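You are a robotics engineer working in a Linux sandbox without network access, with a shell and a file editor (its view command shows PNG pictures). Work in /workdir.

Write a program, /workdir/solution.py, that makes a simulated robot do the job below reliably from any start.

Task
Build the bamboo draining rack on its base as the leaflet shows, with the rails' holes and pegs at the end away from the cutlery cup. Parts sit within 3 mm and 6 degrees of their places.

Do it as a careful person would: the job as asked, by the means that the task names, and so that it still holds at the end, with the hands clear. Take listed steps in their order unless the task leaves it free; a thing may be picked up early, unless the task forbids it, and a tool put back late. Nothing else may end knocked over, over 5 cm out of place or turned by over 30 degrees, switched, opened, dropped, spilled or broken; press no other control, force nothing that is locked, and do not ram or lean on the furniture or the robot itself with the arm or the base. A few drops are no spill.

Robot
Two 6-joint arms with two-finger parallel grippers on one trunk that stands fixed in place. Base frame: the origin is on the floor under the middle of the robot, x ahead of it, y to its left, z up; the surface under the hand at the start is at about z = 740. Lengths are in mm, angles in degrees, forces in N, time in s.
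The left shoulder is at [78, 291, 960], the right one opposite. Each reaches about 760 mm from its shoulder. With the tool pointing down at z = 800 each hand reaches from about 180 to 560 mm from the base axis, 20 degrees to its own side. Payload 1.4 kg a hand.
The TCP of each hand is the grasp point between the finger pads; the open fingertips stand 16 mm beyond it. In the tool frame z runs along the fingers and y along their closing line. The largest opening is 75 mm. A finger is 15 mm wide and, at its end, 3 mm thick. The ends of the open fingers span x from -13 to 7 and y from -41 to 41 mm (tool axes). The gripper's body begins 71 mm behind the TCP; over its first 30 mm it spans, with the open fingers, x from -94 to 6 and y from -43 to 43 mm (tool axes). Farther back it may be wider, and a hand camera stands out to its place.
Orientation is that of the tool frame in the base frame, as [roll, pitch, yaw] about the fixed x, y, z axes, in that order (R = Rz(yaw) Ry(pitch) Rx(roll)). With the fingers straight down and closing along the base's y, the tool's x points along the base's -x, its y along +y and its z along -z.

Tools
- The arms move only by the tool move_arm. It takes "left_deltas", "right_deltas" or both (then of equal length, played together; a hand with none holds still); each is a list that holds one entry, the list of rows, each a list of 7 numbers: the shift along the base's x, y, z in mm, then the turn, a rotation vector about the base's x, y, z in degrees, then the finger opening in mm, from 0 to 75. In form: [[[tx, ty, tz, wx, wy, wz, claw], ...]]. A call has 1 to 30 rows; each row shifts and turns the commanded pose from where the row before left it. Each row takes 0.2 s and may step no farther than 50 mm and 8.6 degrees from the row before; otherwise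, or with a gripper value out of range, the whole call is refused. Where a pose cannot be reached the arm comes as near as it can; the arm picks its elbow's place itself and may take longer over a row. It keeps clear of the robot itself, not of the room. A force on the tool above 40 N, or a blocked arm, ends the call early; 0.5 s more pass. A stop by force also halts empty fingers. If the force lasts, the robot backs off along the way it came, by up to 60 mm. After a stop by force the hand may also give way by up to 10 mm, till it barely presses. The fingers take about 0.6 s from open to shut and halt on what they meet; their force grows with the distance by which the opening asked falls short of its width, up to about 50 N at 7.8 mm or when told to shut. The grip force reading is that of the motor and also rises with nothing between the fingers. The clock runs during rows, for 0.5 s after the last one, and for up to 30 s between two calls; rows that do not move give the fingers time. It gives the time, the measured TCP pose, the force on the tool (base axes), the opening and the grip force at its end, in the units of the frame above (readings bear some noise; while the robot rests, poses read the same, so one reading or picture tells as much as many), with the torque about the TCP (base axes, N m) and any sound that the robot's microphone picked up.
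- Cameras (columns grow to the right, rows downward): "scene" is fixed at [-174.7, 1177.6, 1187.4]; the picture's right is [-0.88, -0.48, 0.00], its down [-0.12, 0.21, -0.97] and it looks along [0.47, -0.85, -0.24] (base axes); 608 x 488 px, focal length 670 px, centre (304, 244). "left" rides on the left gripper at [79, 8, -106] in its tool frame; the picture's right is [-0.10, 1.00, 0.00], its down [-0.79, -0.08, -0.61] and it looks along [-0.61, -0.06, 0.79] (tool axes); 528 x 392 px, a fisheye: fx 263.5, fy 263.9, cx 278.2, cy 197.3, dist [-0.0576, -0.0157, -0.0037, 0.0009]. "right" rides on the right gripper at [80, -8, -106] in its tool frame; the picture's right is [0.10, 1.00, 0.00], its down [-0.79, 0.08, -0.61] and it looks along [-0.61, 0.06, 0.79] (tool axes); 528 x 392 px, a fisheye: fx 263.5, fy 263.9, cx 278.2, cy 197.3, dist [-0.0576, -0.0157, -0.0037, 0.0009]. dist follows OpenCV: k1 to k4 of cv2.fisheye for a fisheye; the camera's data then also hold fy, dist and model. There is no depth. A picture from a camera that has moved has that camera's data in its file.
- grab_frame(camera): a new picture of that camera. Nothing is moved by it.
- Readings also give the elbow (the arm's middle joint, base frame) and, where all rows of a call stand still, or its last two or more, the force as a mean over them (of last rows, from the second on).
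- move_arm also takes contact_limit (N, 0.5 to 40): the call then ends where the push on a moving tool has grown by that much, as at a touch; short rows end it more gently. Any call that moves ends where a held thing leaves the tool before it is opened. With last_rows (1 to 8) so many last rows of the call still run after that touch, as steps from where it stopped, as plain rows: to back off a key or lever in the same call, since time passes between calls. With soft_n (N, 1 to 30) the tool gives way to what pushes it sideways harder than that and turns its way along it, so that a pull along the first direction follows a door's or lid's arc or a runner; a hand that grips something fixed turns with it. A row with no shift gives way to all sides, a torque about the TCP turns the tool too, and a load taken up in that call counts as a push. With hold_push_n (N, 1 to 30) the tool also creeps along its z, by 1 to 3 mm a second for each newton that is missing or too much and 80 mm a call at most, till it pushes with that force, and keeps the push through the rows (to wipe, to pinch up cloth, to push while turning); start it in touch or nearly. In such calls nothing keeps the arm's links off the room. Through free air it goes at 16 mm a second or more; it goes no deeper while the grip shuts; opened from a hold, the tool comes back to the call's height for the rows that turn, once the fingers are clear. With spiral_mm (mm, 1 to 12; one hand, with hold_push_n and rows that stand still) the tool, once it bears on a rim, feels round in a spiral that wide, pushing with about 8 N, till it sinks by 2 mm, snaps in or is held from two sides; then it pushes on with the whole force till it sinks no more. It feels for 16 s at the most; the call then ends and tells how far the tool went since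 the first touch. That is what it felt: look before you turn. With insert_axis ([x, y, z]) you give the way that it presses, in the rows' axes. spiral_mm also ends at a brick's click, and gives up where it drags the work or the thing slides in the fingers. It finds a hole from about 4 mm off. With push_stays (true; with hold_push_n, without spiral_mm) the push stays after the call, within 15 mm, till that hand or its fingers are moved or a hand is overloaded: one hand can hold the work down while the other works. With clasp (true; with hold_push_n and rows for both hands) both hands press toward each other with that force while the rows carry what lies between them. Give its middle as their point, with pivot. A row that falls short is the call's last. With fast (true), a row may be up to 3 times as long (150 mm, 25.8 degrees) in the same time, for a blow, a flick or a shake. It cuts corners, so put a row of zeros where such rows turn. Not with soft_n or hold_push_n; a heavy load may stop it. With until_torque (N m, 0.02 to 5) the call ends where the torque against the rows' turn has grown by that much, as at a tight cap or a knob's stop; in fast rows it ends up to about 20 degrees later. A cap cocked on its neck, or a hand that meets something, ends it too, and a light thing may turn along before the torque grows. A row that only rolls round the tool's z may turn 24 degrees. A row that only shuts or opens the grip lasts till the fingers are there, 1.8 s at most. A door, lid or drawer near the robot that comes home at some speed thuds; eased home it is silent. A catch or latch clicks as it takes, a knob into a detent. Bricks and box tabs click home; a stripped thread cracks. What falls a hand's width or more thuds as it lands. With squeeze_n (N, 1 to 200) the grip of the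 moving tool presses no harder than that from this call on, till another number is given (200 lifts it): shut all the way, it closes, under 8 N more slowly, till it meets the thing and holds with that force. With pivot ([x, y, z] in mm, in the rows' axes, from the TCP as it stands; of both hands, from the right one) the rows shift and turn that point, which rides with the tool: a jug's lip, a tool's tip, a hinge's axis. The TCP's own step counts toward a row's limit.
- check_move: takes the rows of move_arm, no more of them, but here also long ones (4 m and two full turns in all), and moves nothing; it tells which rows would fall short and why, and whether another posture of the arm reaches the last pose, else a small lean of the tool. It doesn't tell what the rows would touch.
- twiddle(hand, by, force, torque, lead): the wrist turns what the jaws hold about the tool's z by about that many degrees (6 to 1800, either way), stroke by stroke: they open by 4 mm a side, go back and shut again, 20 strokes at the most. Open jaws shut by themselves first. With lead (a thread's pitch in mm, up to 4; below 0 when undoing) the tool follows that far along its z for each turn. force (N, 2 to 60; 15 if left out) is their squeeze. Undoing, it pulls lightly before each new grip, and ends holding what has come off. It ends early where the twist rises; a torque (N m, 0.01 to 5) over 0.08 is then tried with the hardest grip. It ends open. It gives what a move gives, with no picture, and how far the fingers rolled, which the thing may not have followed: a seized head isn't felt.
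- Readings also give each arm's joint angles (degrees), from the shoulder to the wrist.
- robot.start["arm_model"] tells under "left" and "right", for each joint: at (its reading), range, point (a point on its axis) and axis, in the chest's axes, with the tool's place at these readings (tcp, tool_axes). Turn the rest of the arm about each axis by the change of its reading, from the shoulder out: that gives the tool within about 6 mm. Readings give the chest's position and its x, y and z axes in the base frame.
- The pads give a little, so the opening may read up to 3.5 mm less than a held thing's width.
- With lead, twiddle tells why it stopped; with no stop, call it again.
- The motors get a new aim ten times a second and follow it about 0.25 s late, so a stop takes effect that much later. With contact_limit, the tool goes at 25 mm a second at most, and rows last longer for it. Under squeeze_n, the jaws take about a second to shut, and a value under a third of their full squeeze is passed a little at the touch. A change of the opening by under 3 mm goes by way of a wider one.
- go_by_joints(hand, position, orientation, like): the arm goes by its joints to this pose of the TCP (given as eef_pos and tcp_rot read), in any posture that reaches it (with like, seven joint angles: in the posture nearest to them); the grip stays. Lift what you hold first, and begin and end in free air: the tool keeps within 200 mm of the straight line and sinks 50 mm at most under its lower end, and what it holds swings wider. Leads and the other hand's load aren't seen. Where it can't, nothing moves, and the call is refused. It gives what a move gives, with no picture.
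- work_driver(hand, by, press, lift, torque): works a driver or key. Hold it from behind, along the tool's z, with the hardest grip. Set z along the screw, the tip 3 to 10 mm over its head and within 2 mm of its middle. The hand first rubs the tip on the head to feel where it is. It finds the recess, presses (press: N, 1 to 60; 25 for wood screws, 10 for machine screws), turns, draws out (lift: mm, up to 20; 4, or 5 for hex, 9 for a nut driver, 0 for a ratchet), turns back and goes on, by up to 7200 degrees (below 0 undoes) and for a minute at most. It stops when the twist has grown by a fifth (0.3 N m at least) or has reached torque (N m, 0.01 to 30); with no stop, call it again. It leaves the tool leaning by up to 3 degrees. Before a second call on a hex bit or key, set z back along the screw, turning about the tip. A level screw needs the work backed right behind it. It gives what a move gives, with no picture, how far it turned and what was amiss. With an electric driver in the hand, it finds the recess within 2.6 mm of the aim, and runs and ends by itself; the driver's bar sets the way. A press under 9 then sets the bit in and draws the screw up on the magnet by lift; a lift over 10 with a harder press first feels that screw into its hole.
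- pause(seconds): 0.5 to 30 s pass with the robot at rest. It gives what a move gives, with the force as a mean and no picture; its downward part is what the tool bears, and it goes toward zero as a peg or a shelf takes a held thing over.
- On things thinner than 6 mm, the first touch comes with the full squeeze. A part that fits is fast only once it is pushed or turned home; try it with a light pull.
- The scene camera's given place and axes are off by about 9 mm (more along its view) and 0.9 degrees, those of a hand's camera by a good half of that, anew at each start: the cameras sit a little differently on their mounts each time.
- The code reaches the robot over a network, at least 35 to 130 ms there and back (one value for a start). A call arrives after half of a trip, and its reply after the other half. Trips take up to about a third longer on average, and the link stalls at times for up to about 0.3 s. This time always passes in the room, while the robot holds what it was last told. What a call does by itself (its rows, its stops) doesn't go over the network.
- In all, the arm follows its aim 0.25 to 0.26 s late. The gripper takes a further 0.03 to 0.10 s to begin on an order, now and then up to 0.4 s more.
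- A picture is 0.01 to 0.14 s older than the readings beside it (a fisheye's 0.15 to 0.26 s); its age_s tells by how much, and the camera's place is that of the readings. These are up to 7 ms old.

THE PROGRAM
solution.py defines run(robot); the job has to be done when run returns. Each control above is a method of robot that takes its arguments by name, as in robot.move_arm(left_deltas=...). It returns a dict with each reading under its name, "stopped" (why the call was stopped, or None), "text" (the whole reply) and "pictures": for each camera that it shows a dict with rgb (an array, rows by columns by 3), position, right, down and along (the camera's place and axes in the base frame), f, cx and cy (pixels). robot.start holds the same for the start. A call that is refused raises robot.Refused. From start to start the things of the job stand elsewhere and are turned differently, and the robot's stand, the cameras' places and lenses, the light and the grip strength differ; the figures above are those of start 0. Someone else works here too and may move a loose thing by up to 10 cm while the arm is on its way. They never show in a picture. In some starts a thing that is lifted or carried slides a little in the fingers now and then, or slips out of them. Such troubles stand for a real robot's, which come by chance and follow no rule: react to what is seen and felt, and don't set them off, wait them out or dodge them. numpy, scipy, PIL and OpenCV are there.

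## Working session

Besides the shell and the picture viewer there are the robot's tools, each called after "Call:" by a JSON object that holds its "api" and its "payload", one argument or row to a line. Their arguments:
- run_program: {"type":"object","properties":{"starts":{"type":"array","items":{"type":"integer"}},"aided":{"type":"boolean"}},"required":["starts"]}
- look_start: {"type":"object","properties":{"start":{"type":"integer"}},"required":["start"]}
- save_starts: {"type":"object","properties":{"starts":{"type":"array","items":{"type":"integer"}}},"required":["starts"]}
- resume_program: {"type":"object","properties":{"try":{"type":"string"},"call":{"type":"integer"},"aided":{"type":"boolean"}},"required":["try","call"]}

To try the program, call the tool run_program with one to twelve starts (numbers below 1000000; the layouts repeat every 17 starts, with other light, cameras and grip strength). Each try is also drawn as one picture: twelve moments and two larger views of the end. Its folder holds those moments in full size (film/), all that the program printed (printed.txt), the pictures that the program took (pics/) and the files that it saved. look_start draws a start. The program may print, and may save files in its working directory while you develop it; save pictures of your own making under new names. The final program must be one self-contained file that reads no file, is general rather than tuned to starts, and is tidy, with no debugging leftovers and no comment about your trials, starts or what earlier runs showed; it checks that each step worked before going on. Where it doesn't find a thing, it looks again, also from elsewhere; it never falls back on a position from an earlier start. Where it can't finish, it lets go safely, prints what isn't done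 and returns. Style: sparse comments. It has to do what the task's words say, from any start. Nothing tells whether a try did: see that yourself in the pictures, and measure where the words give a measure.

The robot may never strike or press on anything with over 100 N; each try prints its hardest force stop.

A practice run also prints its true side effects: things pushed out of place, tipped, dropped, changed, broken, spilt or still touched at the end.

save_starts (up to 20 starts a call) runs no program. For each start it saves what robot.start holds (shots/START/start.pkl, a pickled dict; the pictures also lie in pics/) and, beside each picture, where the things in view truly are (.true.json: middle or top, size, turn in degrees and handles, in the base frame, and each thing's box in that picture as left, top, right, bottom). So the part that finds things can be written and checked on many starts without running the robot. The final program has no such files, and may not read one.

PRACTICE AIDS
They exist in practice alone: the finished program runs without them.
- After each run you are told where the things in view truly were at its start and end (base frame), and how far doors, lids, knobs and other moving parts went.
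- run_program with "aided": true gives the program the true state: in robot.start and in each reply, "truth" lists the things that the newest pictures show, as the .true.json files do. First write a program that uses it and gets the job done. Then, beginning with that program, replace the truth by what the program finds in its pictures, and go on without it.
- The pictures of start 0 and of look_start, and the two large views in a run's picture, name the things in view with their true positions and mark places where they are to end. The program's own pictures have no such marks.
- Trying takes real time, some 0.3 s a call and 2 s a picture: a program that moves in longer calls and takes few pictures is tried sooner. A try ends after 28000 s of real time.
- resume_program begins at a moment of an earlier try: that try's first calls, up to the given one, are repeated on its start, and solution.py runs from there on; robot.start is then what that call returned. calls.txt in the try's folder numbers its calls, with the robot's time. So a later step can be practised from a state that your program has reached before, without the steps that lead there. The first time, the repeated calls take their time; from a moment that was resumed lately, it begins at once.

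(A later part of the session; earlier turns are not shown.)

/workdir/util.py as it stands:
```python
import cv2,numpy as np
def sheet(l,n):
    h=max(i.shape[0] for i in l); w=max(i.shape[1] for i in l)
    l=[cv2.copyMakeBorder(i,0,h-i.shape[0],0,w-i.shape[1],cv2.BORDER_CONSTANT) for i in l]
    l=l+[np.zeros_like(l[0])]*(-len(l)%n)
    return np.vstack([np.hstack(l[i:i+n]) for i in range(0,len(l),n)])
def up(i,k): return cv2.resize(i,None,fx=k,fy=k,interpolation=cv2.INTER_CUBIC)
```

```bash
cd /workdir && cat src/view.py geo.py dev2.py
```

```text
# ---------------------------------------------------------------- pictures

def tones(rgb):
    """Log brightness, redness and yellowness."""
    v = np.log(np.maximum(rgb, 0) + np.float32(0.08 ** GAMMA)) / np.float32(GAMMA)
    r, g, b = v[..., 0], v[..., 1], v[..., 2]
    return np.stack([0.3 * r + 0.55 * g + 0.15 * b, r - g, g - b], -1)


def sample(image, u):
    flat = np.asarray(u, np.float32).reshape(-1, 2)
    padded = np.zeros((-(-len(flat) // 1024) * 1024 or 1024, 2), np.float32)
    padded[:len(flat)] = flat
    out = cv2.remap(image, padded.reshape(-1, 1024, 2), None, cv2.INTER_LINEAR)
    return out.reshape(-1, *image.shape[2:])[:len(flat)].reshape(*np.shape(u)[:-1], *image.shape[2:])


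class Lens:
    def __init__(self, pic):
        self.f = np.array([pic["f"], pic["fy"]])
        self.c = np.array([pic["cx"], pic["cy"]]) + PIXEL_SHIFT
        self.k = np.array(pic["dist"], float)
        h, w = pic["rgb"].shape[:2]
        self.grid = self.rays(np.stack(np.meshgrid(np.arange(w), np.arange(h)), -1))
        self.inside = self.grid[..., 2] > np.cos(np.radians(FIELD))

    def gain(self, t):
        k, t2 = self.k, t * t
        return 1 + t2 * (k[0] + t2 * (k[1] + t2 * (k[2] + t2 * k[3])))

    def project(self, X):
        r = np.hypot(X[..., 0], X[..., 1]) + 1e-9
        t = np.minimum(np.arctan2(r, X[..., 2]), 1.45)
        return X[..., :2] * (t * self.gain(t) / r)[..., None] * self.f + self.c

    def rays(self, u):
        m = (np.asarray(u, float) - self.c) / self.f
        d = np.linalg.norm(m, axis=-1) + 1e-9
        t = d
        for _ in range(20):
            t = np.minimum(d / self.gain(t), 1.45)
        return np.concatenate([m * (np.sin(t) / d)[..., None], np.cos(t)[..., None]], -1)


class View:
    """One picture, and the pose T of its camera."""

    def __init__(self, rgb, lens, T, white):
        self.lens, self.T = lens, T
        self.rgb = cv2.GaussianBlur((rgb / white).astype(np.float32) ** GAMMA, (0, 0), 0.6)
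        self.free = lens.inside.astype(np.float32)

    def pixels(self, P):
        return self.lens.project(apply(inv(self.T), P))

    def sees(self, u):
        return sample(self.free, u) > 0.99

    def outline(self, wanted, bodies):
        """The edge samples of the wanted bodies that should show, with the tones on both sides."""
        eye, parts = self.T[:3, 3], []
        for body in wanted:
            e, R = body.shape.edges, body.T[:3, :3]
            to_eye = (eye - body.T[:3, 3]) @ R - e[:, :3]
            f1, f2 = (to_eye * e[:, 6:9]).sum(1) > 0, (to_eye * e[:, 9:12]).sum(1) > 0
            crease = f1 & f2 & ((e[:, 6:9] * e[:, 9:12]).sum(1) < 0.88)
            m = ((f1 != f2) | crease) & self.sees(self.pixels(apply(body.T, e[:, :3])))
            parts.append(np.c_[e[m, :3], apply(body.T, e[m, :3]), e[m, 3:6] @ R.T, e[m, 12], crease[m],
                               np.full(m.sum(), bodies.index(body)), np.flatnonzero(m)])
        e = np.vstack(parts)
        ray = e[:, 3:6] - eye
        dist = np.linalg.norm(ray, axis=1)
        ray /= dist[:, None]
        across = np.cross(e[:, 6:9], ray)
        length = np.linalg.norm(across, axis=1) * e[:, 9] / dist * self.lens.f[0]
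        across = unit(across)
        off = across * 1.6 / self.lens.f[0]
        depth, who, paint, up = (a.reshape(2, -1) for a in cast(bodies, eye, np.vstack([ray - off, ray + off])))
        own = who == e[:, 11]
        ok = (depth > dist - np.where(own, 0.05 * dist, 0.02 * dist)).all(0)
        ok &= np.where(e[:, 10] > 0, (own & (depth < 1.05 * dist)).all(0), own.any(0))
        tone = TONE[paint] + SHADE[paint] * (1 - np.clip(up, 0, 1))[..., None]
        ok &= (paint[0] != paint[1]) | (np.abs(tone[0, :, 0] - tone[1, :, 0]) > 0.12)
        ok &= length > 0.25
        return dict(local=e[ok, :3], P=e[ok, 3:6], across=across[ok] * dist[ok, None], body=e[ok, 11].astype(int),
                    index=e[ok, 12].astype(int), crease=e[ok, 10] > 0, paint=paint[:, ok], tone=tone[:, ok],
                    weight=np.minimum(length[ok] / 5.0, 1.0))

    def match(self, wanted, bodies, reach):
        """Add to each edge sample the likely edges of the picture, up to reach pixels to either side."""
        m = self.outline(wanted, bodies)
        u = self.pixels(m["P"])
        ray = unit(m["P"] - self.T[:3, 3])
        along = unit(self.pixels(m["P"] + 1e-3 * np.cross(ray, m["across"])) - u)
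        n = np.c_[-along[:, 1], along[:, 0]]
        n *= np.sign(((self.pixels(m["P"] + 1e-3 * m["across"]) - u) * n).sum(1))[:, None]
        step = 0.5 if reach < 7 else 1.0
        pad, one = int(2 / step), int(1 / step)
        s = np.arange(-int(reach / step) - pad, int(reach / step) + pad + 1) * step
        line = u[:, None] + s[:, None] * n[:, None]
        rgb = sum(sample(self.rgb, line + k * along[:, None]) for k in (-1.2, 0, 1.2)) / 3
        clear = self.sees(line)
        tone = tones(rgb)
        a, b = tone[:, :-2 * pad], tone[:, 2 * pad:]
        g = (rgb[:, 2 * one:] - rgb[:, :-2 * one])[:, pad - one - 1:len(s) - pad - one + 1]
        mean = unit(rgb[:, 2 * one:] + rgb[:, :-2 * one])[:, pad - one - 1:len(s) - pad - one + 1]
        power = (g * g).sum(-1)
        slope = np.sqrt(power + CHROMA * np.maximum(power - (g * mean).sum(-1) ** 2, 0))
        left, mid, right = slope[:, :-2], slope[:, 1:-1], slope[:, 2:]
        spread = SPREAD[m["paint"]][:, :, None]
        da, db = a - m["tone"][0][:, None], b - m["tone"][1][:, None]
        misfit = ((da / spread[0]) ** 2 + (db / spread[1]) ** 2).sum(-1)
        unknown = (m["paint"] == 0).any(0)[:, None]
        misfit += np.where(unknown, 0, ((da - db)[..., 0] / 0.3) ** 2)
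        seen, expected = (a - b) * (1, 2.5, 1.5), ((m["tone"][0] - m["tone"][1]) * (1, 2.5, 1.5))[:, None]
        either = unknown | (np.linalg.norm(expected, axis=-1) < 0.2)
        contrast = np.where(either, np.linalg.norm(seen, axis=-1), (seen * unit(expected)).sum(-1))
        like = np.exp(-0.25 * misfit) * np.clip((contrast - 0.05) / 0.2, 0, 1)
        like *= (mid > left) & (mid >= right) & clear[:, :-2 * pad] & clear[:, 2 * pad:]
        like *= mid > 0.6 * ndimage.maximum_filter1d(mid, 2 * int(2.5 / step) + 1, axis=1)
        place = s[pad:-pad] + step * np.clip(0.5 * (right - left) / np.maximum(2 * mid - left - right, 1e-9), -1, 1)
        best = np.argsort(-like, axis=1)[:, :3]
        m.update(view=self, bodies=bodies, n=n, like=np.take_along_axis(like, best, 1),
                 at=np.take_along_axis(place, best, 1) + (u * n).sum(1)[:, None])
        return m


def pull(m, sigma):
    """Per edge sample: its place, the pixels it has to move, the pixels it moves per mm, and the trust."""
    view = m["view"]
    P = np.empty_like(m["local"])
    for k in np.unique(m["body"]):
        P[m["body"] == k] = apply(m["bodies"][k].T, m["local"][m["body"] == k])
    u = (view.pixels(P + np.vstack([np.zeros(3), 0.05 * np.eye(3)])[:, None]) * m["n"]).sum(-1)
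    gap = m["at"] - u[0][:, None]
    w = m["like"] * np.exp(-0.5 * (gap / sigma) ** 2)
    total = w.sum(1)
    return P, (w * gap).sum(1) / (total + 1e-12), (u[1:] - u[0]).T / 0.05, total / (total + 0.08)


def nudged(T, d):
    return pose(T[:3, 3] + d[:3], rotmat(d[3:]) @ T[:3, :3])


def offset(T, T0):
    return np.r_[T[:3, 3] - T0[:3, 3], rotvec(T[:3, :3] @ T0[:3, :3].T)]


def lever(P, centre, slope):
    return np.c_[slope, np.radians(np.cross(P - centre, slope))]
G=dict(bx=87.5,by=150,rimz=761,rimt=3,floor=756,sy=125,sa=71,sb=7,st=3,sz=767,ky=-68,ka=27,kb=36,kz=766,
 k0=25,k1=120,k2=-325,k3=-185,kh=770,c0=2.3,c1=8,cl=22.5,ch=770,n=42,nw=10.8,nd=12,hr=6.7,h1=45,h2=90,h0=0,rn=125,rw=6.8,rd=8,
 t0=-205,t1=-620,t2=630,pr=6,ph=42.5,b0=-170,b1=130,b2=370,ca=35,cb=26,ct=2,cr=3,cw=2,cd=19.5,dc=12,dh=12,dw=22.5,rl=140,rt=10,el=70,et=6,cz=42.5)
sq=lambda t,a,b:[(0,a),(t,a),(t,b),(0,b)]
wd=lambda t,a,b:[(0,755),(t,755),(t,b),(t-.6,b),(0,a)]
G.update(rimz=765,sz=768,sc=765,kz=766,kc=763,t0=-209,t1=-625,t2=625,cl=25,c0=2,rimb=1.)
G.update(rimz=766.2,rimt=2.8,sb=7.1,sa=71.1,st=2.8,sc=765.4,sz=768.2,kc=763.4,kz=766.2,rd=8,k0=25.5,k1=120.5,k2=-325.3,k3=-185.3,c0=2.2,c1=7.8,hr=6.75,ct=2.3,dh=13)
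def build(g):
    g=type('o',(),g)
    S={}
    S['end']=Shape([('bamboo',box(-g.el,g.el,-g.et,g.et,-22.5,22.5-g.nd))]+[('bamboo',box(a,b,-g.et,g.et,22.5-g.nd,22.5)) for a,b in((-g.el,-g.n-g.nw),(-g.n+g.nw,g.n-g.nw),(g.n+g.nw,g.el))],4.03)
    S['rail']=Shape([('bamboo',box(-g.rl,g.rl,-g.rt,g.rt,-16+g.rd,16))]+[('bamboo',box(a,b,-g.rt,g.rt,-16,-16+g.rd)) for a,b in((-g.rl,-g.rn-g.rw),(-g.rn+g.rw,g.rn-g.rw),(g.rn+g.rw,g.rl))]+[('hole',cylinder(-x,0,g.hr,10,16.02)) for x in(g.h0,g.h1,g.h2)],4.03,lambda P:(np.abs(P[:,1])>9)|(P[:,2]>15.9)|(np.abs(P[:,0])>110))
    S['peg']=Shape([('peg',cylinder(0,0,g.pr,-42.5,g.ph))],6.03)
    S['cup']=Shape([('cup',b) for b in walls(0,0,g.ca-g.ct,g.cb-g.ct,sq(g.ct,-42.5,g.cz))]+[('inside',b) for b in walls(0,0,g.ca-g.ct-.05,g.cb-g.ct-.05,sq(.04,-42,g.cz-.1))+[box(-32,32,-23,23,-42,-40)]]+[('cup',box(s*g.cr,s*(g.cr+g.cw),t*g.cd,t*(g.cb-g.ct),-40,g.cz)) for s in(-1,1) for t in(-1,1)][:0],4.03,lambda P:(np.abs(P[:,0])<30)|(np.abs(P[:,1])<21))
    S['divider']=Shape([('divider',np.array([(s*x,y,z) for s in(-1,1) for y in(-1.5,1.5) for x,z in((g.dw,-52.5),(g.dw,52.5-g.dh),(g.dc,52.5))]))],4.03)
    S['base']=Shape([('base',box(-g.bx+10,g.bx-10,-108,108,752,g.floor))]+[('shade',box(-g.bx+g.rimt,g.bx-g.rimt,-g.by+g.rimt,g.by-g.rimt,752,g.floor-.1))]+[('base',b) for b in walls(0,0,g.bx-g.rimt,g.by-g.rimt,sq(g.rimt,752,g.rimz))+walls(0,g.sy,g.sa,g.sb,wd(g.st,g.sc,g.sz))+walls(0,-g.sy,g.sa,g.sb,wd(g.st,g.sc,g.sz))+walls(0,g.ky,g.ka,g.kb,wd(g.st,g.kc,g.kz))],6.03,lambda P:(np.abs(P[:,0])<76)|(np.abs(P[:,1])<138))
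    S['board']=Shape([('board',box(g.b0,g.b1,-g.b2,g.b2,740,752))],8.03)
    S['block']=Shape([('block',box(g.k0,g.k1,g.k2,g.k3,752,g.kh))]+[('block',box(-35+s*g.c0,-35+s*g.c1,-325-g.cl,-325+g.cl,752,g.ch)) for s in(-1,1)],5.03)
    S['table']=Shape([('table',box(g.t0,600,g.t1,g.t2,710,740))],15.03,lambda P:(P[:,2]>739)&(P[:,0]<150))
    return S
import os; os.environ['OPENBLAS_NUM_THREADS']='1'
for f in ('kin','paint','shape','view'): exec(open(f'src/{f}.py').read())
import pickle,time
from util import *
np.set_printoptions(precision=2,suppress=True,linewidth=170)
def campose(p): 
    R=np.c_[p['right'],p['down'],p['along']]; u,_,v=np.linalg.svd(R); return pose(p['position'],u@v)
SH={
'end':Shape([('bamboo',box(-70,70,-6,6,-22.5,12.5)),('bamboo',box(-30,30,-6,6,12.5,22.5)),('bamboo',box(52,70,-6,6,12.5,22.5)),('bamboo',box(-70,-52,-6,6,12.5,22.5))]),
'rail':Shape([('bamboo',box(-140,140,-10,10,-16,16))]),
'peg':Shape([('peg',cylinder(0,0,6,-42.5,42.5))],6),
'cup':Shape([('cup',b) for b in [box(-35,35,-26,26,-42.5,42.5)]]),
'divider':Shape([('divider',box(-22.5,22.5,-1.5,1.5,-52.5,52.5))]),
'base':Shape([('base',box(-87.5,87.5,-150,150,752,761))],6),
'board':Shape([('board',box(-170,130,-370,370,740,752))],8),
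'block':Shape([('block',box(20,125,-330,-180,752,770))],8),
'table':Shape([('table',box(-220,600,-520,650,710,740))],15),
}
def truebodies(truth):
    B=[]
    for t in truth:
        k={'bamboo end piece':'end','drilled bamboo rail':'rail','brown peg':'peg','cutlery cup':'cup','cup divider':'divider'}.get(t['name'])
        if k: B.append(Body(k,SH[k],pose((*t['centre'][:2],np.mean(t['foot_top_z'])),rz(t['yaw']))))
        if t['name']=='rack base':
            for k in ('base','board','block','table'): B.append(Body(k,SH[k],pose((*t['centre'][:2],0))))
    return B
def alltruth(L):
    d={}
    for e in L:
        for t in e['truth']: d[(t['name'],tuple(t['centre']))]=t
    return list(d.values())
def white(rgb):
    c=rgb[::3,::3].reshape(-1,3).astype(float); mn=c.min(1)
    s=(mn>np.percentile(mn,90))&(mn<=np.percentile(mn,98))
    return np.median(c[s],0)
def locate(v,wanted,bodies,sched,sig=(8,4)):
    T0=v.T.copy(); W=np.diag(1/np.repeat(sig,3)**2.)
    for reach,sigs in sched:
        m=v.match(wanted,bodies,reach)
        for s in sigs:
            P,r,g,w=pull(m,s); J=-lever(P,v.T[:3,3],g); ww=w*m['weight']/max(s,1)**2
            H=J.T@(J*ww[:,None])+W
            v.T=nudged(v.T,np.linalg.solve(H,J.T@(ww*r)-W@offset(v.T,T0)))
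    P,r,g,w=pull(m,1); ww=w*m['weight']
    return m,ww.sum()/m['weight'].sum(),np.sqrt((ww*r*r).sum()/ww.sum()),H
def show(v,m,k=2,rgb=None):
    im=up(np.clip(v.rgb[...,::-1]**(1/GAMMA)*210,0,255).astype(np.uint8),k).copy()
    P,r,g,w=pull(m,1)
    for u,a in zip((v.pixels(P)+.5)*k-.5,w): cv2.circle(im,(int(round(u[0]*16)),int(round(u[1]*16))),14,(0,255,0) if a>.5 else (0,0,255),-1,cv2.LINE_AA,4)
    return im
cv2.setNumThreads(1)
```

```bash
cd /workdir && cat cal1.py fing.py src/explore1.py src/explore2.py util.py ortho.py; ls v runs runs/003_start2 start0/pics
```

```text
exec(open('dev2.py').read())
T=pickle.load(open('loc2.pkl','rb'))['T']
def rd(r,h): return pose(r[h+'_eef_pos'],Rotation.from_euler('xyz',r[h+'_tcp_rot'],degrees=True).as_matrix())
def grav(h,q):
    F,p,a=chain(h,q); t=np.zeros(6)
    for m,c,n in ((1.3,(p[1]+p[2])/2,2),(1.0,(p[2]+p[3])/2,3),(.45,(p[3]+p[4])/2,4),(.4,p[4],5),(.7,apply(F,(-44,0,-90)),6)):
        t[:n]+=(np.cross(c-p[:n],(0,0,-9.81e-3*m))*a[:n]).sum(1)
    return t
for run in ('003_start2','003_start15'):
  L=pickle.load(open(f'runs/{run}/log.pkl','rb'))
  for h in HANDS:
    D=[]
    for i,e in enumerate(L):
        if e['hand']==h and (run,i) in T:
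            F=rd(e['r'],h); q=ik(h,F); C,H=T[run,i]; cov=np.linalg.inv(H)*4+np.diag([.2**2]*3+[.05**2]*3)
            D.append((i,q,C,np.linalg.cholesky(np.linalg.inv(cov)).T,inv(F)@campose(e['pic']),grav(h,q),ik(h,e['cmd'][h])-q))
    M0=D[0][4]; print(run,h,'mount spread',np.std([offset(d[4],M0) for d in D],0))
    for name,use in (('off',(1,0,0,0,0)),('off+grav',(1,1,0,0,0)),('+lash',(1,1,1,0,0)),('+scale',(1,1,0,1,0)),('+base',(1,1,0,0,1)),('all',(1,1,1,1,1))):
        sg=np.r_[[5]*3,[.6]*3,[2*use[0]]*6,[1*use[1]]*6,[.5*use[2]]*6,[2*use[3]]*6,[3*use[4]]*3,[1*use[4]]*3]+1e-5
        def pred(x,d): return nudged(pose((60,300*SIDE[h],960)),x[30:36])@pose((-60,-300*SIDE[h],-960))@fk(h,d[1]+x[6:12]+x[12:18]*d[5]+x[18:24]*np.tanh(d[6]/.1)+x[24:30]*(d[1]-[0,40,80,60,90,0])/57)@nudged(M0,x[:6])
        f=lambda x:np.r_[np.concatenate([d[3]@offset(pred(x*sg,d),d[2]) for d in D]),x]
        r=least_squares(f,np.zeros(36),loss='soft_l1'); x=r.x*sg; M=nudged(M0,x[:6])
        E=np.array([offset(pred(x,d)@inv(M),d[2]@inv(M)) for d in D])
        print('  ',name,round(r.cost,1),np.median(np.abs(E),0)*1.48,'|',*[x[6*k:6*k+6] for k in range(6) if k==0 or use[k-1]])
exec(open('dev2.py').read())
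from scipy.spatial import cKDTree
SPREAD[0]=(1,.3,.4)
F=dict(x0=6,x1=6,i0=0,i1=4,t0=3,t1=9,z1=-5,t2=27,z2=-45,t3=29,z3=-57,b0=-4,b2=-50,zt=16,ib=0,dx=0,dz=0)
def finger(f,s):
    g=type('o',(),f)
    def sec(z,t,):
        a=(16-z)/73; x=g.x0+(g.x1-g.x0)*a; i=g.i0+(g.i1-g.i0)*a; b=g.b0+(g.b2-g.b0)*(16-z)/61
        return [(xx+s*g.dx,s*y,z+s*g.dz) for xx in(x,b) for y in(i+g.ib*xx/50,t)]
    return Shape([('hand',np.array(sec(g.zt,g.t0)+sec(g.z1,g.t1))),('hand',np.array(sec(g.z1,g.t1)+sec(g.z2,g.t2)+sec(g.z3,g.t3)))],1.53,lambda P:(P[:,2]>-38)|(P[:,0]>0)&(np.abs(P[:,1])>20))
def rd(r,h): return pose(r[h+'_eef_pos'],Rotation.from_euler('xyz',r[h+'_tcp_rot'],degrees=True).as_matrix())
M={};V=[];M0={h:[] for h in HANDS}
for s in range(17):
    d=pickle.load(open(f'shots/{s}/start.pkl','rb'))
    if s==0: lens=Lens(d['pictures']['left'])
    for h in HANDS:
        p=d['pictures'][h]; M[s,h]=inv(rd(d,h))@campose(p); M0[h].append(M[s,h]); v=View(p['rgb'],lens,None,white(p['rgb'])); v.k=(s,h); v.w=d[h+'_gripper_width']; V.append(v)
M0={h:nudged(M0[h][0],np.mean([offset(m,M0[h][0]) for m in M0[h]],0)) for h in HANDS}; print(M0)
for s in (2,15):
    for i,e in enumerate(pickle.load(open(f'runs/003_start{s}/log.pkl','rb'))):
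        h=e['hand']; w=e['r'][h+'_gripper_width']
        if w<70 or i%8==0: v=View(e['pic']['rgb'],lens,None,white(e['pic']['rgb'])); v.k=(s,h); v.w=w; V.append(v)
keys=list(F); F0=dict(F); mk=list(M); nG=len(keys); N=nG+6*len(mk)
for it,(reach,sg) in enumerate([(40,20),(30,14),(20,9),(15,6),(10,4),(8,3),(6,2),(6,1.5),(4,1.2),(4,1)]+[(3,.8)]*8):
    S=[finger(F,s) for s in(-1,1)]; dS=[np.zeros((len(a.edges),3,nG)) for a in S]
    for j,key in enumerate(keys):
        for k,s in enumerate((-1,1)):
            b=finger({**F,key:F[key]+.004},s); f=lambda e:np.c_[e[:,:3],e[:,6:9]+e[:,9:12]]
            d,i=cKDTree(f(b.edges)).query(f(S[k].edges)); dS[k][:,:,j]=(b.edges[i,:3]-S[k].edges[:,:3])*(d<.02)[:,None]/.004
    H=np.zeros((N,N)); y=np.zeros(N); tot=np.zeros(3)
    for v in V:
        v.T=M[v.k]; B=[Body('f',S[k],pose((0,s*v.w/2,0))) for k,s in enumerate((-1,1))]
        m=v.match(B,B,reach); v.m=m; P,r,g,w=pull(m,sg); w=w*m['weight']/max(1,sg/2)**2; J=np.zeros((len(P),N))
        c=nG+6*mk.index(v.k); J[:,c:c+6]=-lever(P,v.T[:3,3],g)
        for k in(0,1): q=m['body']==k; J[q,:nG]=np.einsum('ni,nij->nj',g[q],dS[k][m['index'][q]])
        H+=J.T@(J*w[:,None]); y+=J.T@(w*r); tot+=[m['weight'].sum(),w.sum(),(w*r*r).sum()]
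    pw=np.array([1/{'zt':.3}.get(k,5 if it>1 else .01)**2 for k in keys])*.25; H[range(nG),range(nG)]+=pw; y[:nG]-=pw*[F[k]-F0[k] for k in keys]
    for j,k in enumerate(mk):
        c=np.arange(6)+nG+6*j; pw=.25/np.repeat([4,.3],3)**2; H[c,c]+=pw; y[c]-=pw*offset(M[k],M0[k[1]])
    d=np.linalg.solve(H,y)
    for j,k in enumerate(keys): F[k]+=d[j]
    for j,k in enumerate(mk): M[k]=nudged(M[k],d[nG+6*j:][:6])
print(tot[1]/tot[0],np.sqrt(tot[2]/tot[1])); print({k:round(float(x),2) for k,x in F.items()})
O=np.array([offset(M[k],M0[k[1]]) for k in mk]); print(O.mean(0),O.std(0),np.abs(O).max(0))
for k in mk:
    if k[0] in(2,15): print(k,offset(M[k],M0[k[1]]))
cv2.imwrite('v/a.png',sheet([show(v,v.m,2)[280:660,180:900] for v in (V[0],V[21],V[36],V[37])],2))
import pickle, time
def run(robot):
    st=robot.start; log=[]
    cmd={h:pose(st[h+'_eef_pos'],Rotation.from_euler('xyz',st[h+'_tcp_rot'],degrees=True).as_matrix()) for h in HANDS}
    th={}
    for t in st['truth']: th.setdefault(t['name'],[]).append(t)
    b=np.array(th['rack base'][0]['centre']); b[2]=0
    def go(h,T,w=75,cams=None):
        q1=ik(h,T)
        if slack(q1)<1: print('skip',h,T[:3,3],q1); return
        q0=ik(h,cmd[h])
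        n=int(max(np.abs(q1-q0).max()/5,np.linalg.norm(T[:3,3]-cmd[h][:3,3])/30,np.linalg.norm(rotvec(T@inv(cmd[h])))/6))+2
        rows=[]
        for i in range(1,n+1):
            U=fk(h,q0+(q1-q0)*i/n)
            rows.append([*map(float,U[:3,3]-cmd[h][:3,3]),*map(float,rotvec(U@inv(cmd[h]))),w]); cmd[h]=U
        rows+=[[0]*6+[w]]*2
        for i in range(0,len(rows),30): r=robot.move_arm(**{h+'_deltas':[rows[i:i+30]]})
        if r['stopped']: print(r['stopped'])
        for c in cams or [h]:
            g=robot.grab_frame(camera=c)
            log.append(dict(hand=c,r={k:v for k,v in r.items() if k not in('pictures','truth')},cmd=dict(cmd),pic=dict(g['pictures'][c]),truth=g['truth']))
    go('right',tool((250,-420,930),0))
    for h,s in (('left',1),('right',-1)):
        go(h,tool((300,300*s,930),0),75)
        for w in (40,12,0): go(h,tool((300,300*s,930),0),w)
        for d,yaw,tilt,roll in [((-100,100,930),0,0,0),((-60,60,900),-30,0,0),((-60,130,840),0,-15,0),((-20,130,810),0,0,0),((0,130,820),-90,0,0),((0,130,860),-90,-25,0),
                           ((0,60,830),-90,0,0),((-30,70,830),0,0,0),((0,40,870),-40,30,0),((0,-60,870),-45,45,0),((-60,100,870),45,0,0),((-60,60,870),0,0,-25),((-60,100,870),0,0,20),((-130,130,900),0,-20,0),((-100,100,930),0,0,0)]:
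            go(h,tool(b+(d[0],d[1]*s,d[2]),yaw*s,tilt,roll*s))
        if h=='left':
            for d,yaw,tilt,roll in [((-60,210,850),0,-15,0),((-60,210,815),0,0,0),((-20,285,830),-90,20,0),((-140,285,820),-90,25,0),((-100,250,900),-40,0,0)]:
                go(h,tool(b+d,yaw,tilt,roll))
            go(h,tool(b+(100,100,930),-10,60))
            go(h,tool(b+(130,-40,880),-30,45))
            go(h,tool((250,420,930),0))
        else:
            for d,yaw,tilt,roll in [((-60,-325,900),0,-15,0),((-90,-325,885),0,-30,0),((-110,-290,885),80,-25,0),((-35,-325,890),-70,0,0),((-35,-325,890),80,10,0),((45,-255,880),0,0,0),((-100,-400,900),60,0,0),((-100,-420,830),80,20,0),((-100,-400,900),60,0,0)]:
                go(h,tool(b+d,yaw,tilt,roll))
    pickle.dump(log,open('log.pkl','wb'))
import pickle
def run(robot):
    st=robot.start; log=[]
    rd=lambda r,h:pose(r[h+'_eef_pos'],Rotation.from_euler('xyz',r[h+'_tcp_rot'],degrees=True).as_matrix())
    cmd={h:rd(st,h) for h in HANDS}; now={h:ik(h,cmd[h]) for h in HANDS}
    def play(Q,tag):
        a={}
        for h in HANDS:
            rows=[]
            for q in Q[h]:
                U=fk(h,q); rows.append([*map(float,U[:3,3]-cmd[h][:3,3]),*map(float,rotvec(U@inv(cmd[h]))),75]); cmd[h]=U
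            a[h+'_deltas']=[rows]
        r=robot.move_arm(**a)
        for h in HANDS:
            q=ik(h,rd(r,h)); log.append((tag,h,now[h],np.array(Q[h]),q,goal[h],r[h+'_ft_force'],r[h+'_torque'])); now[h]=q
    rng=np.random.default_rng(1)
    home={h:ik(h,tool((420,170*SIDE[h],885),-15*SIDE[h],15)) for h in HANDS}; goal=dict(home)
    play({h:np.linspace(now[h],home[h],16) for h in HANDS},'home')
    B={h:[] for h in HANDS}
    for s in (1,-1,1,-1):
        goal={h:home[h]+s*np.array([1,1,-1,1,1,1])*1.5 for h in HANDS}
        play({h:np.linspace(ik(h,cmd[h]),goal[h],6)[1:] for h in HANDS},'band')
        for h in HANDS: B[h].append(np.abs(goal[h]-now[h]))
    band={h:np.mean(B[h],0) for h in HANDS}; print(B)
    for k in range(8):
        for mode in ('ff','ffslow','dither','dither2'):
            goal={h:home[h]+rng.normal(0,.6,6) for h in HANDS}
            if mode.startswith('ff'):
                for it in range(3):
                    Q={}
                    for h in HANDS:
                        e=goal[h]-now[h]; s=np.sign(e)*(np.abs(e)>.05)
                        Q[h]=[now[h]+e*t+s*band[h] for t in ((1,) if mode=='ff' else (0,.25,.5,.75,1))]
                    play(Q,mode+str(it))
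            else:
                amp=[1.6,-1.5,1.4,-1.3,1.2,-1.1,1,-.9,.8,-.7,0] if mode=='dither' else np.repeat([1.5,-1.35,1.2,-1.1,1,-.9,0],2)
                play({h:[goal[h]+a*band[h] for a in amp] for h in HANDS},mode)
    for s in (1,-1):
        for k in range(12): 
            goal={h:ik(h,cmd[h])+s*.1*np.array([1,1,-1,1,1,1]) for h in HANDS}; play({h:[goal[h]] for h in HANDS},'step')
    pickle.dump(log,open('log.pkl','wb'))
import cv2,numpy as np
def sheet(l,n):
    h=max(i.shape[0] for i in l); w=max(i.shape[1] for i in l)
    l=[cv2.copyMakeBorder(i,0,h-i.shape[0],0,w-i.shape[1],cv2.BORDER_CONSTANT) for i in l]
    l=l+[np.zeros_like(l[0])]*(-len(l)%n)
    return np.vstack([np.hstack(l[i:i+n]) for i in range(0,len(l),n)])
def up(i,k): return cv2.resize(i,None,fx=k,fy=k,interpolation=cv2.INTER_CUBIC)
def ortho(views,o,ex,ey,w,h,k,grid=10,lab=None):
    a,b=np.meshgrid(np.arange(w[0]*k,w[1]*k)/k,np.arange(h[0]*k,h[1]*k)/k)
    P=np.array(o)+a[...,None]*ex+b[...,None]*ey
    S=[]
    for v in views:
        u=v.pixels(P); c=sample(v.rgb,u); c[~v.sees(u)]=np.nan; S.append(c)
    import warnings; warnings.simplefilter('ignore')
    im=np.nan_to_num(np.nanmedian(S,0)); im=np.clip(im[...,::-1]**.7*235,0,255).astype(np.uint8).copy()
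    for x in range(int(np.ceil(w[0]/grid))*grid,w[1],grid):
        for y in range(int(np.ceil(h[0]/grid))*grid,h[1],grid):
            cv2.circle(im,(int((x-w[0])*k),int((y-h[0])*k)),1,(0,0,255),-1)
        if x%(2*grid)==0: cv2.putText(im,str(x),(int((x-w[0])*k)-10,10),0,.33,(255,0,0))
    for y in range(int(np.ceil(h[0]/grid))*grid,h[1],grid): cv2.putText(im,str(y),(0,int((y-h[0])*k)+3),0,.33,(255,0,0))
    return im
X,Y,Z=np.eye(3)
runs:
002_start2
003_start15
003_start2
004_start15
005_start15

runs/003_start2:
calls.txt
film
film.png
log.pkl
pics
printed.txt
solution.py

start0/pics:
000_left.json
000_left.png
000_right.json
000_right.png
000_scene.json
000_scene.png

v:
a.png
b.png
c.png
```

View /workdir/start0/pics/000_scene.png

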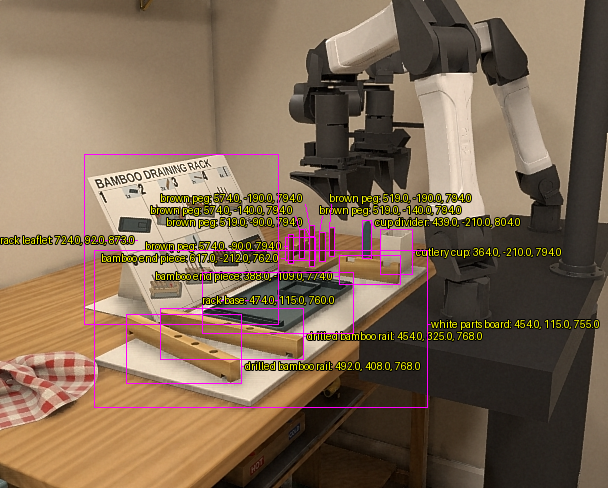

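View /workdir/start0/pics/000_right.png

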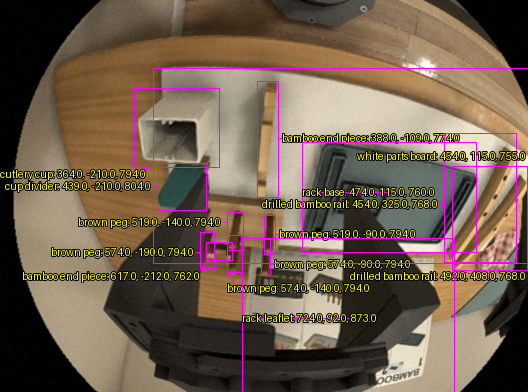

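View /workdir/start0/pics/000_left.png

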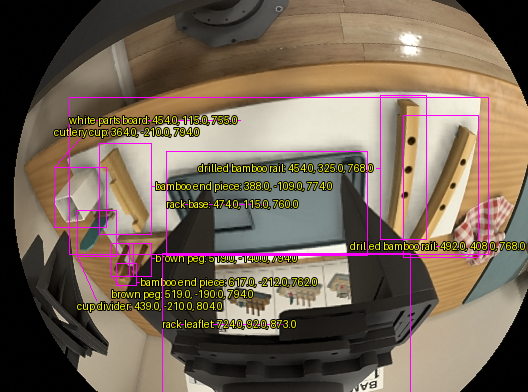

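```bash
cd /workdir && cat > t4.py <<'E'
exec(open('dev2.py').read())
import json,glob
for s in range(17):
    d={}
    for f in glob.glob(f'shots/{s}/pics/*.true.json'):
        j=json.load(open(f))
        j=j if isinstance(j,list) else j.get('things',j)
        for t in j: d[(t['name'],tuple(t.get('centre',t.get('middle',[0]))))]=t
    b=[t for t in d.values() if t['name']=='rack base'][0]['centre']
    print(s,b[:2],' | '.join(f"{t['name'].split()[-1][:4]} {t['centre'][0]-b[0]:.0f},{t['centre'][1]-b[1]:.0f},{t['centre'][2]:.0f} y{t.get('yaw')} t{t.get('tilt')}" for t in sorted(d.values(),key=lambda t:t['name']) if t['name'] in('bamboo end piece','drilled bamboo rail','cutlery cup','rack leaflet')))
print(set(k[0] for k in d))
L=pickle.load(open('runs/003_start15/log.pkl','rb'))
cv2.imwrite('v/a.png',sheet([L[i]['pic']['rgb'][...,::-1] for i in (4,7,8,11,13,20,21,25,46)],3))
E
python t4.py
```

```text
0 [474.0, 115.0] piec -86,-224,774 y1.0 t0 | piec 143,-327,762 y93.0 t0 | cup -110,-325,794 y-90.0 t0 | rail -20,210,768 y0.0 t0 | rail 18,293,768 y-15.0 t0 | leaf 250,-23,873 y-91.0 t0
1 [424.0, 15.0] piec -140,24,774 y65.0 t0 | piec 93,-400,770 y-35.0 t10 | cup -110,-325,794 y-90.0 t0 | rail -20,210,768 y0.0 t0 | rail 11,345,768 y-3.0 t0 | leaf 268,85,873 y-94.0 t0
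2 [474.0, 15.0] piec -103,-410,762 y-12.0 t0 | piec -197,-254,762 y-96.0 t0 | cup -110,-325,794 y-90.0 t0 | rail -20,210,768 y0.0 t0 | rail -20,285,768 y0.0 t0
3 [424.0, 65.0] piec -127,-181,774 y-74.0 t0 | piec 73,-410,746 y-163.0 t90 | cup -110,-325,794 y-90.0 t0 | rail -20,210,768 y0.0 t0 | rail -58,283,768 y171.0 t0
4 [424.0, 165.0] piec -85,-200,774 y180.0 t0 | piec -156,68,774 y-82.0 t0 | cup -110,-325,794 y-90.0 t0 | rail -20,210,768 y0.0 t0 | rail 31,291,768 y168.0 t0 | leaf 280,-35,873 y-84.0 t0
5 [374.0, 115.0] piec 72,-336,774 y5.0 t0 | piec -85,-255,774 y180.0 t0 | cup -110,-325,794 y-90.0 t0 | rail -20,210,768 y0.0 t0 | rail 11,291,768 y171.0 t0 | leaf 289,-3,873 y-80.0 t0
6 [424.0, -35.0] piec -123,-143,774 y99.0 t0 | piec 8,-246,774 y-86.0 t0 | cup -110,-325,794 y-90.0 t0 | rail -20,210,768 y0.0 t0 | rail -6,305,768 y-176.0 t0
7 [374.0, 65.0] piec 164,-372,746 y95.0 t90 | piec -100,-215,774 y13.0 t0 | cup -130,-332,794 y-169.0 t0 | rail -20,210,768 y0.0 t0 | rail -53,362,768 y56.0 t0 | leaf 263,-33,873 y-91.0 t0
8 [474.0, 65.0] piec 165,-364,770 y154.0 t7 | piec -143,-168,774 y86.0 t0 | cup -148,-333,794 y129.0 t0 | rail -20,210,768 y0.0 t0 | rail -20,285,768 y0.0 t0
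9 [474.0, 65.0] piec -154,-47,774 y-120.0 t0 | piec 162,-354,746 y98.0 t90 | cup -110,-325,794 y-90.0 t0 | rail -20,210,768 y0.0 t0 | rail -37,264,768 y172.0 t0
10 [424.0, 115.0] piec 87,-423,746 y26.0 t90 | piec -130,-196,774 y23.0 t0 | cup -110,-325,794 y-90.0 t0 | rail -20,210,768 y0.0 t0 | rail 1,376,768 y-75.0 t5 | leaf 284,-18,873 y-81.0 t0
11 [424.0, 65.0] piec -186,-77,762 y92.0 t0 | piec -54,-420,762 y177.0 t0 | cup -110,-325,794 y-90.0 t0 | rail -20,210,768 y0.0 t0 | rail -41,382,767 y55.0 t5 | leaf 265,-64,873 y-89.0 t0
12 [474.0, 15.0] piec -165,-346,774 y-97.0 t0 | piec -85,-255,774 y180.0 t0 | cup -110,-325,794 y-90.0 t0 | rail -20,210,768 y0.0 t0 | rail 19,309,768 y20.0 t0
13 [424.0, 15.0] piec -146,-146,774 y71.0 t0 | piec 197,-312,762 y-71.0 t0 | cup -110,-325,794 y-90.0 t0 | rail -11,218,768 y163.0 t0 | rail -12,344,768 y-6.0 t0 | leaf 259,33,873 y-91.0 t0
14 [374.0, 115.0] piec -111,-184,774 y180.0 t0 | piec -85,-255,774 y180.0 t0 | cup -148,-334,794 y121.0 t0 | rail -20,210,768 y0.0 t0 | rail -20,285,768 y0.0 t0 | leaf 287,-13,873 y-97.0 t0
15 [424.0, 65.0] piec 102,-399,762 y-11.0 t0 | piec -122,-216,774 y180.0 t0 | cup -110,-325,794 y-90.0 t0 | rail -20,210,768 y0.0 t0 | rail -20,285,768 y0.0 t0
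16 [474.0, 15.0] piec -85,-200,774 y180.0 t0 | piec -184,-189,762 y-87.0 t0 | cup -110,-325,794 y-90.0 t0 | rail -20,210,768 y0.0 t0 | rail -53,279,768 y14.0 t0
{'rack base', 'drilled bamboo rail', 'cup divider', 'cutlery cup', 'white parts board', 'bamboo end piece', 'brown peg'}
```

View /workdir/v/a.png

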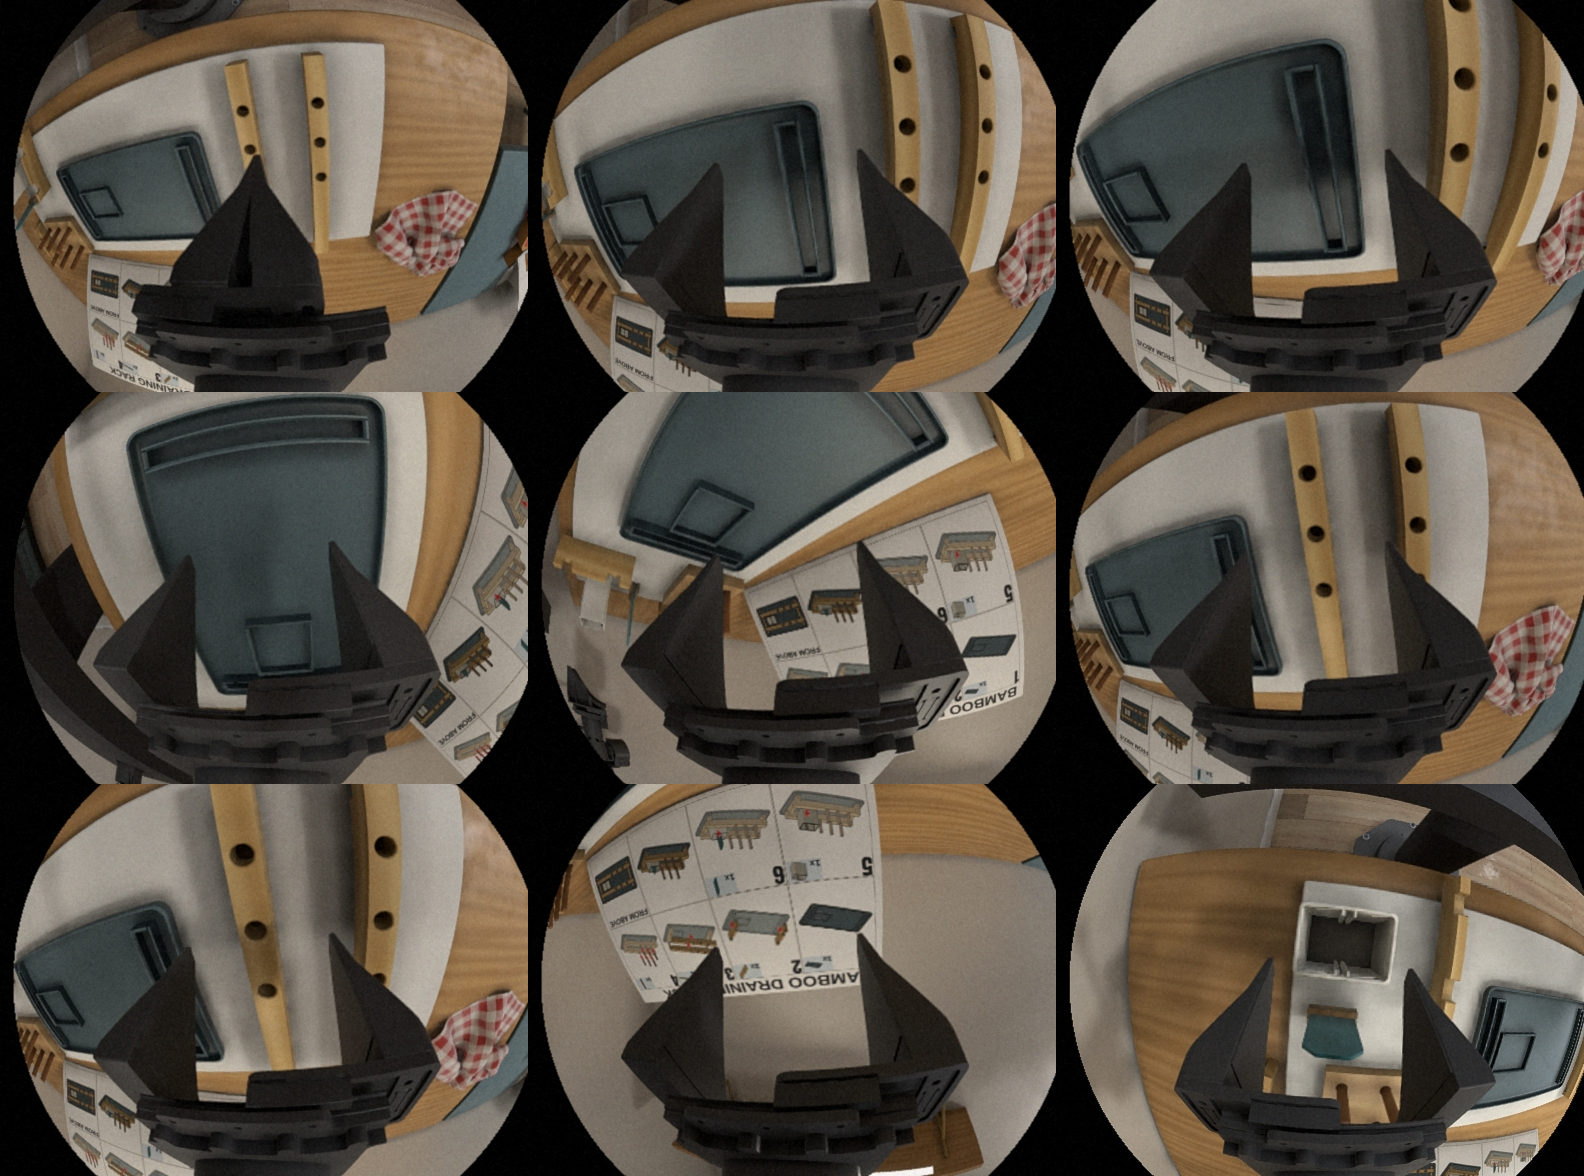

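```bash
cd /workdir && cat solution.py; head -c 7000 runs/005_start15/printed.txt
```

```text
import numpy as np, pickle
def run(robot):
    log=[]
    def mv(tag,l,r,**k):
        o=robot.move_arm(left_deltas=[[[*map(float,x),75] for x in l]],right_deltas=[[[*map(float,x),75] for x in r]],**k)
        log.append((tag,o['time'],*[np.r_[np.delete(o[h+'_joint angles'],2),o[h+'_eef_pos']] for h in('left','right')]))
    mv('go',[[10,0,-10,0,0,0]]*5,[[20,20,-15,0,0,0]]*5)
    a=np.array([0,12,-20,3,3,0.]); b=np.array([0,0,-25,0,0,0.])
    for n in (1,8):
        for i in range(12):
            mv(f'down{n}',[a/n]*n,[b/n]*n); mv(f'up{n}',[-a/n]*n,[-b/n]*n)
    mv('x',[a/4]*4,[b/4]*4)
    for i in range(4): mv('zero',[a*0],[b*0])
    for i in range(14): mv('tiny',[a*.002*(-1)**i],[b*.002*(-1)**i])
    pickle.dump(log,open('log.pkl','wb'))
```

```bash
cd /workdir && python -c "
import pickle,numpy as np
np.set_printoptions(precision=1,suppress=True,linewidth=170)
L=pickle.load(open('runs/005_start15/log.pkl','rb'))
for t in ('down1','up1','down8','zero','tiny'):
  for e in L:
    if e[0]==t: print(e[0],round(e[1],1),e[2][6:],e[3][6:])
"
```

```text
down1 2.3 [314.1  74.1 902.9] [ 344.8 -386.9  918.2]
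down1 3.9 [314.9  72.3 904.7] [ 344.6 -386.4  916.9]
down1 5.4 [315.1  71.8 902.7] [ 343.8 -386.3  915.8]
down1 7.1 [314.3  70.8 904.2] [ 343.7 -385.7  915.9]
down1 8.7 [313.6  72.6 901.6] [ 344.4 -385.   916.6]
down1 10.3 [313.9  71.8 901.8] [ 344.8 -385.8  918.8]
down1 11.9 [315.7  72.7 902.6] [ 345.6 -385.6  919.4]
down1 13.5 [314.9  72.4 901.9] [ 345.3 -385.5  918.5]
down1 15.0 [315.5  72.7 903.8] [ 345.7 -385.   917.6]
down1 16.6 [313.7  73.1 906. ] [ 346.2 -386.9  918.4]
down1 18.1 [314.3  73.5 904.1] [ 345.4 -385.5  917.7]
down1 19.7 [313.7  74.2 905.4] [ 343.9 -385.1  918.7]
up1 3.1 [314.5  68.3 912.7] [ 340.4 -386.2  931. ]
up1 4.7 [314.3  68.1 909.1] [ 340.4 -385.7  930.6]
up1 6.3 [313.7  67.8 909.9] [ 340.5 -384.7  931.3]
up1 8.0 [311.6  66.  911.1] [ 342.5 -384.6  931.6]
up1 9.5 [312.7  67.3 909.1] [ 342.2 -384.3  933.4]
up1 11.2 [314.3  67.9 911.1] [ 342.6 -384.3  934.3]
up1 12.7 [313.8  68.2 910.6] [ 343.8 -386.   936. ]
up1 14.3 [313.2  67.3 910.5] [ 342.2 -385.3  932.3]
up1 15.8 [313.5  67.2 913.3] [ 343.2 -384.4  932.8]
up1 17.3 [312.2  68.7 911.3] [ 342.5 -384.2  931.6]
up1 19.0 [312.7  67.9 911.7] [ 342.6 -384.2  934.5]
up1 20.5 [312.4  70.9 909.5] [ 342.5 -384.5  933.2]
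down8 22.7 [313.5  72.8 902. ] [ 342.5 -385.7  916.5]
down8 27.0 [315.3  72.8 903.1] [ 344.7 -384.9  917.2]
down8 31.4 [315.7  73.2 901.3] [ 343.3 -385.4  916.7]
down8 35.7 [314.5  72.5 902.2] [ 343.3 -385.   917. ]
down8 40.1 [314.7  72.9 902. ] [ 344.3 -385.8  917.6]
down8 44.4 [315.4  72.  902.6] [ 344.4 -384.9  917.3]
down8 48.8 [315.1  72.7 903. ] [ 344.3 -385.9  917.5]
down8 53.1 [314.4  72.4 900.8] [ 343.3 -386.1  917. ]
down8 57.4 [315.6  73.3 901.4] [ 344.4 -385.9  917.2]
down8 61.8 [314.8  72.3 903.4] [ 344.6 -385.1  918.1]
down8 66.2 [315.3  72.5 901.3] [ 344.9 -385.9  918.3]
down8 70.5 [314.6  72.6 899.8] [ 344.  -385.7  916.9]
zero 74.8 [314.3  73.1 902.4] [ 344.6 -385.5  917.9]
zero 75.6 [314.3  73.1 902.3] [ 344.6 -385.5  917.8]
zero 76.4 [314.3  73.1 902.3] [ 344.5 -385.5  917.8]
zero 77.2 [314.3  73.2 902.3] [ 344.5 -385.5  917.8]
tiny 77.9 [314.6  73.3 901.6] [ 344.5 -385.5  917.7]
tiny 78.7 [314.5  73.3 901.6] [ 344.4 -385.5  917.7]
tiny 79.5 [314.5  73.3 901.6] [ 344.4 -385.5  917.6]
tiny 80.3 [314.6  73.3 901.6] [ 344.4 -385.5  917.6]
tiny 81.0 [314.6  73.  901.5] [ 344.3 -385.5  917.6]
tiny 81.8 [314.4  73.3 901.7] [ 344.3 -385.5  917.5]
tiny 82.6 [314.5  73.3 901.6] [ 344.3 -385.4  917.5]
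tiny 83.4 [314.5  73.3 901.6] [ 344.3 -385.4  917.4]
tiny 84.1 [314.2  73.  901.6] [ 343.2 -385.3  916. ]
tiny 84.9 [314.4  73.2 901.5] [ 343.1 -385.2  916. ]
tiny 85.7 [314.4  73.3 901.5] [ 343.1 -385.3  915.7]
tiny 86.5 [314.6  73.3 901.4] [ 342.5 -385.3  914.7]
tiny 87.2 [314.3  73.5 900.8] [ 342.3 -385.5  914.6]
tiny 88.0 [314.4  73.5 900.8] [ 342.2 -385.6  914.6]
```

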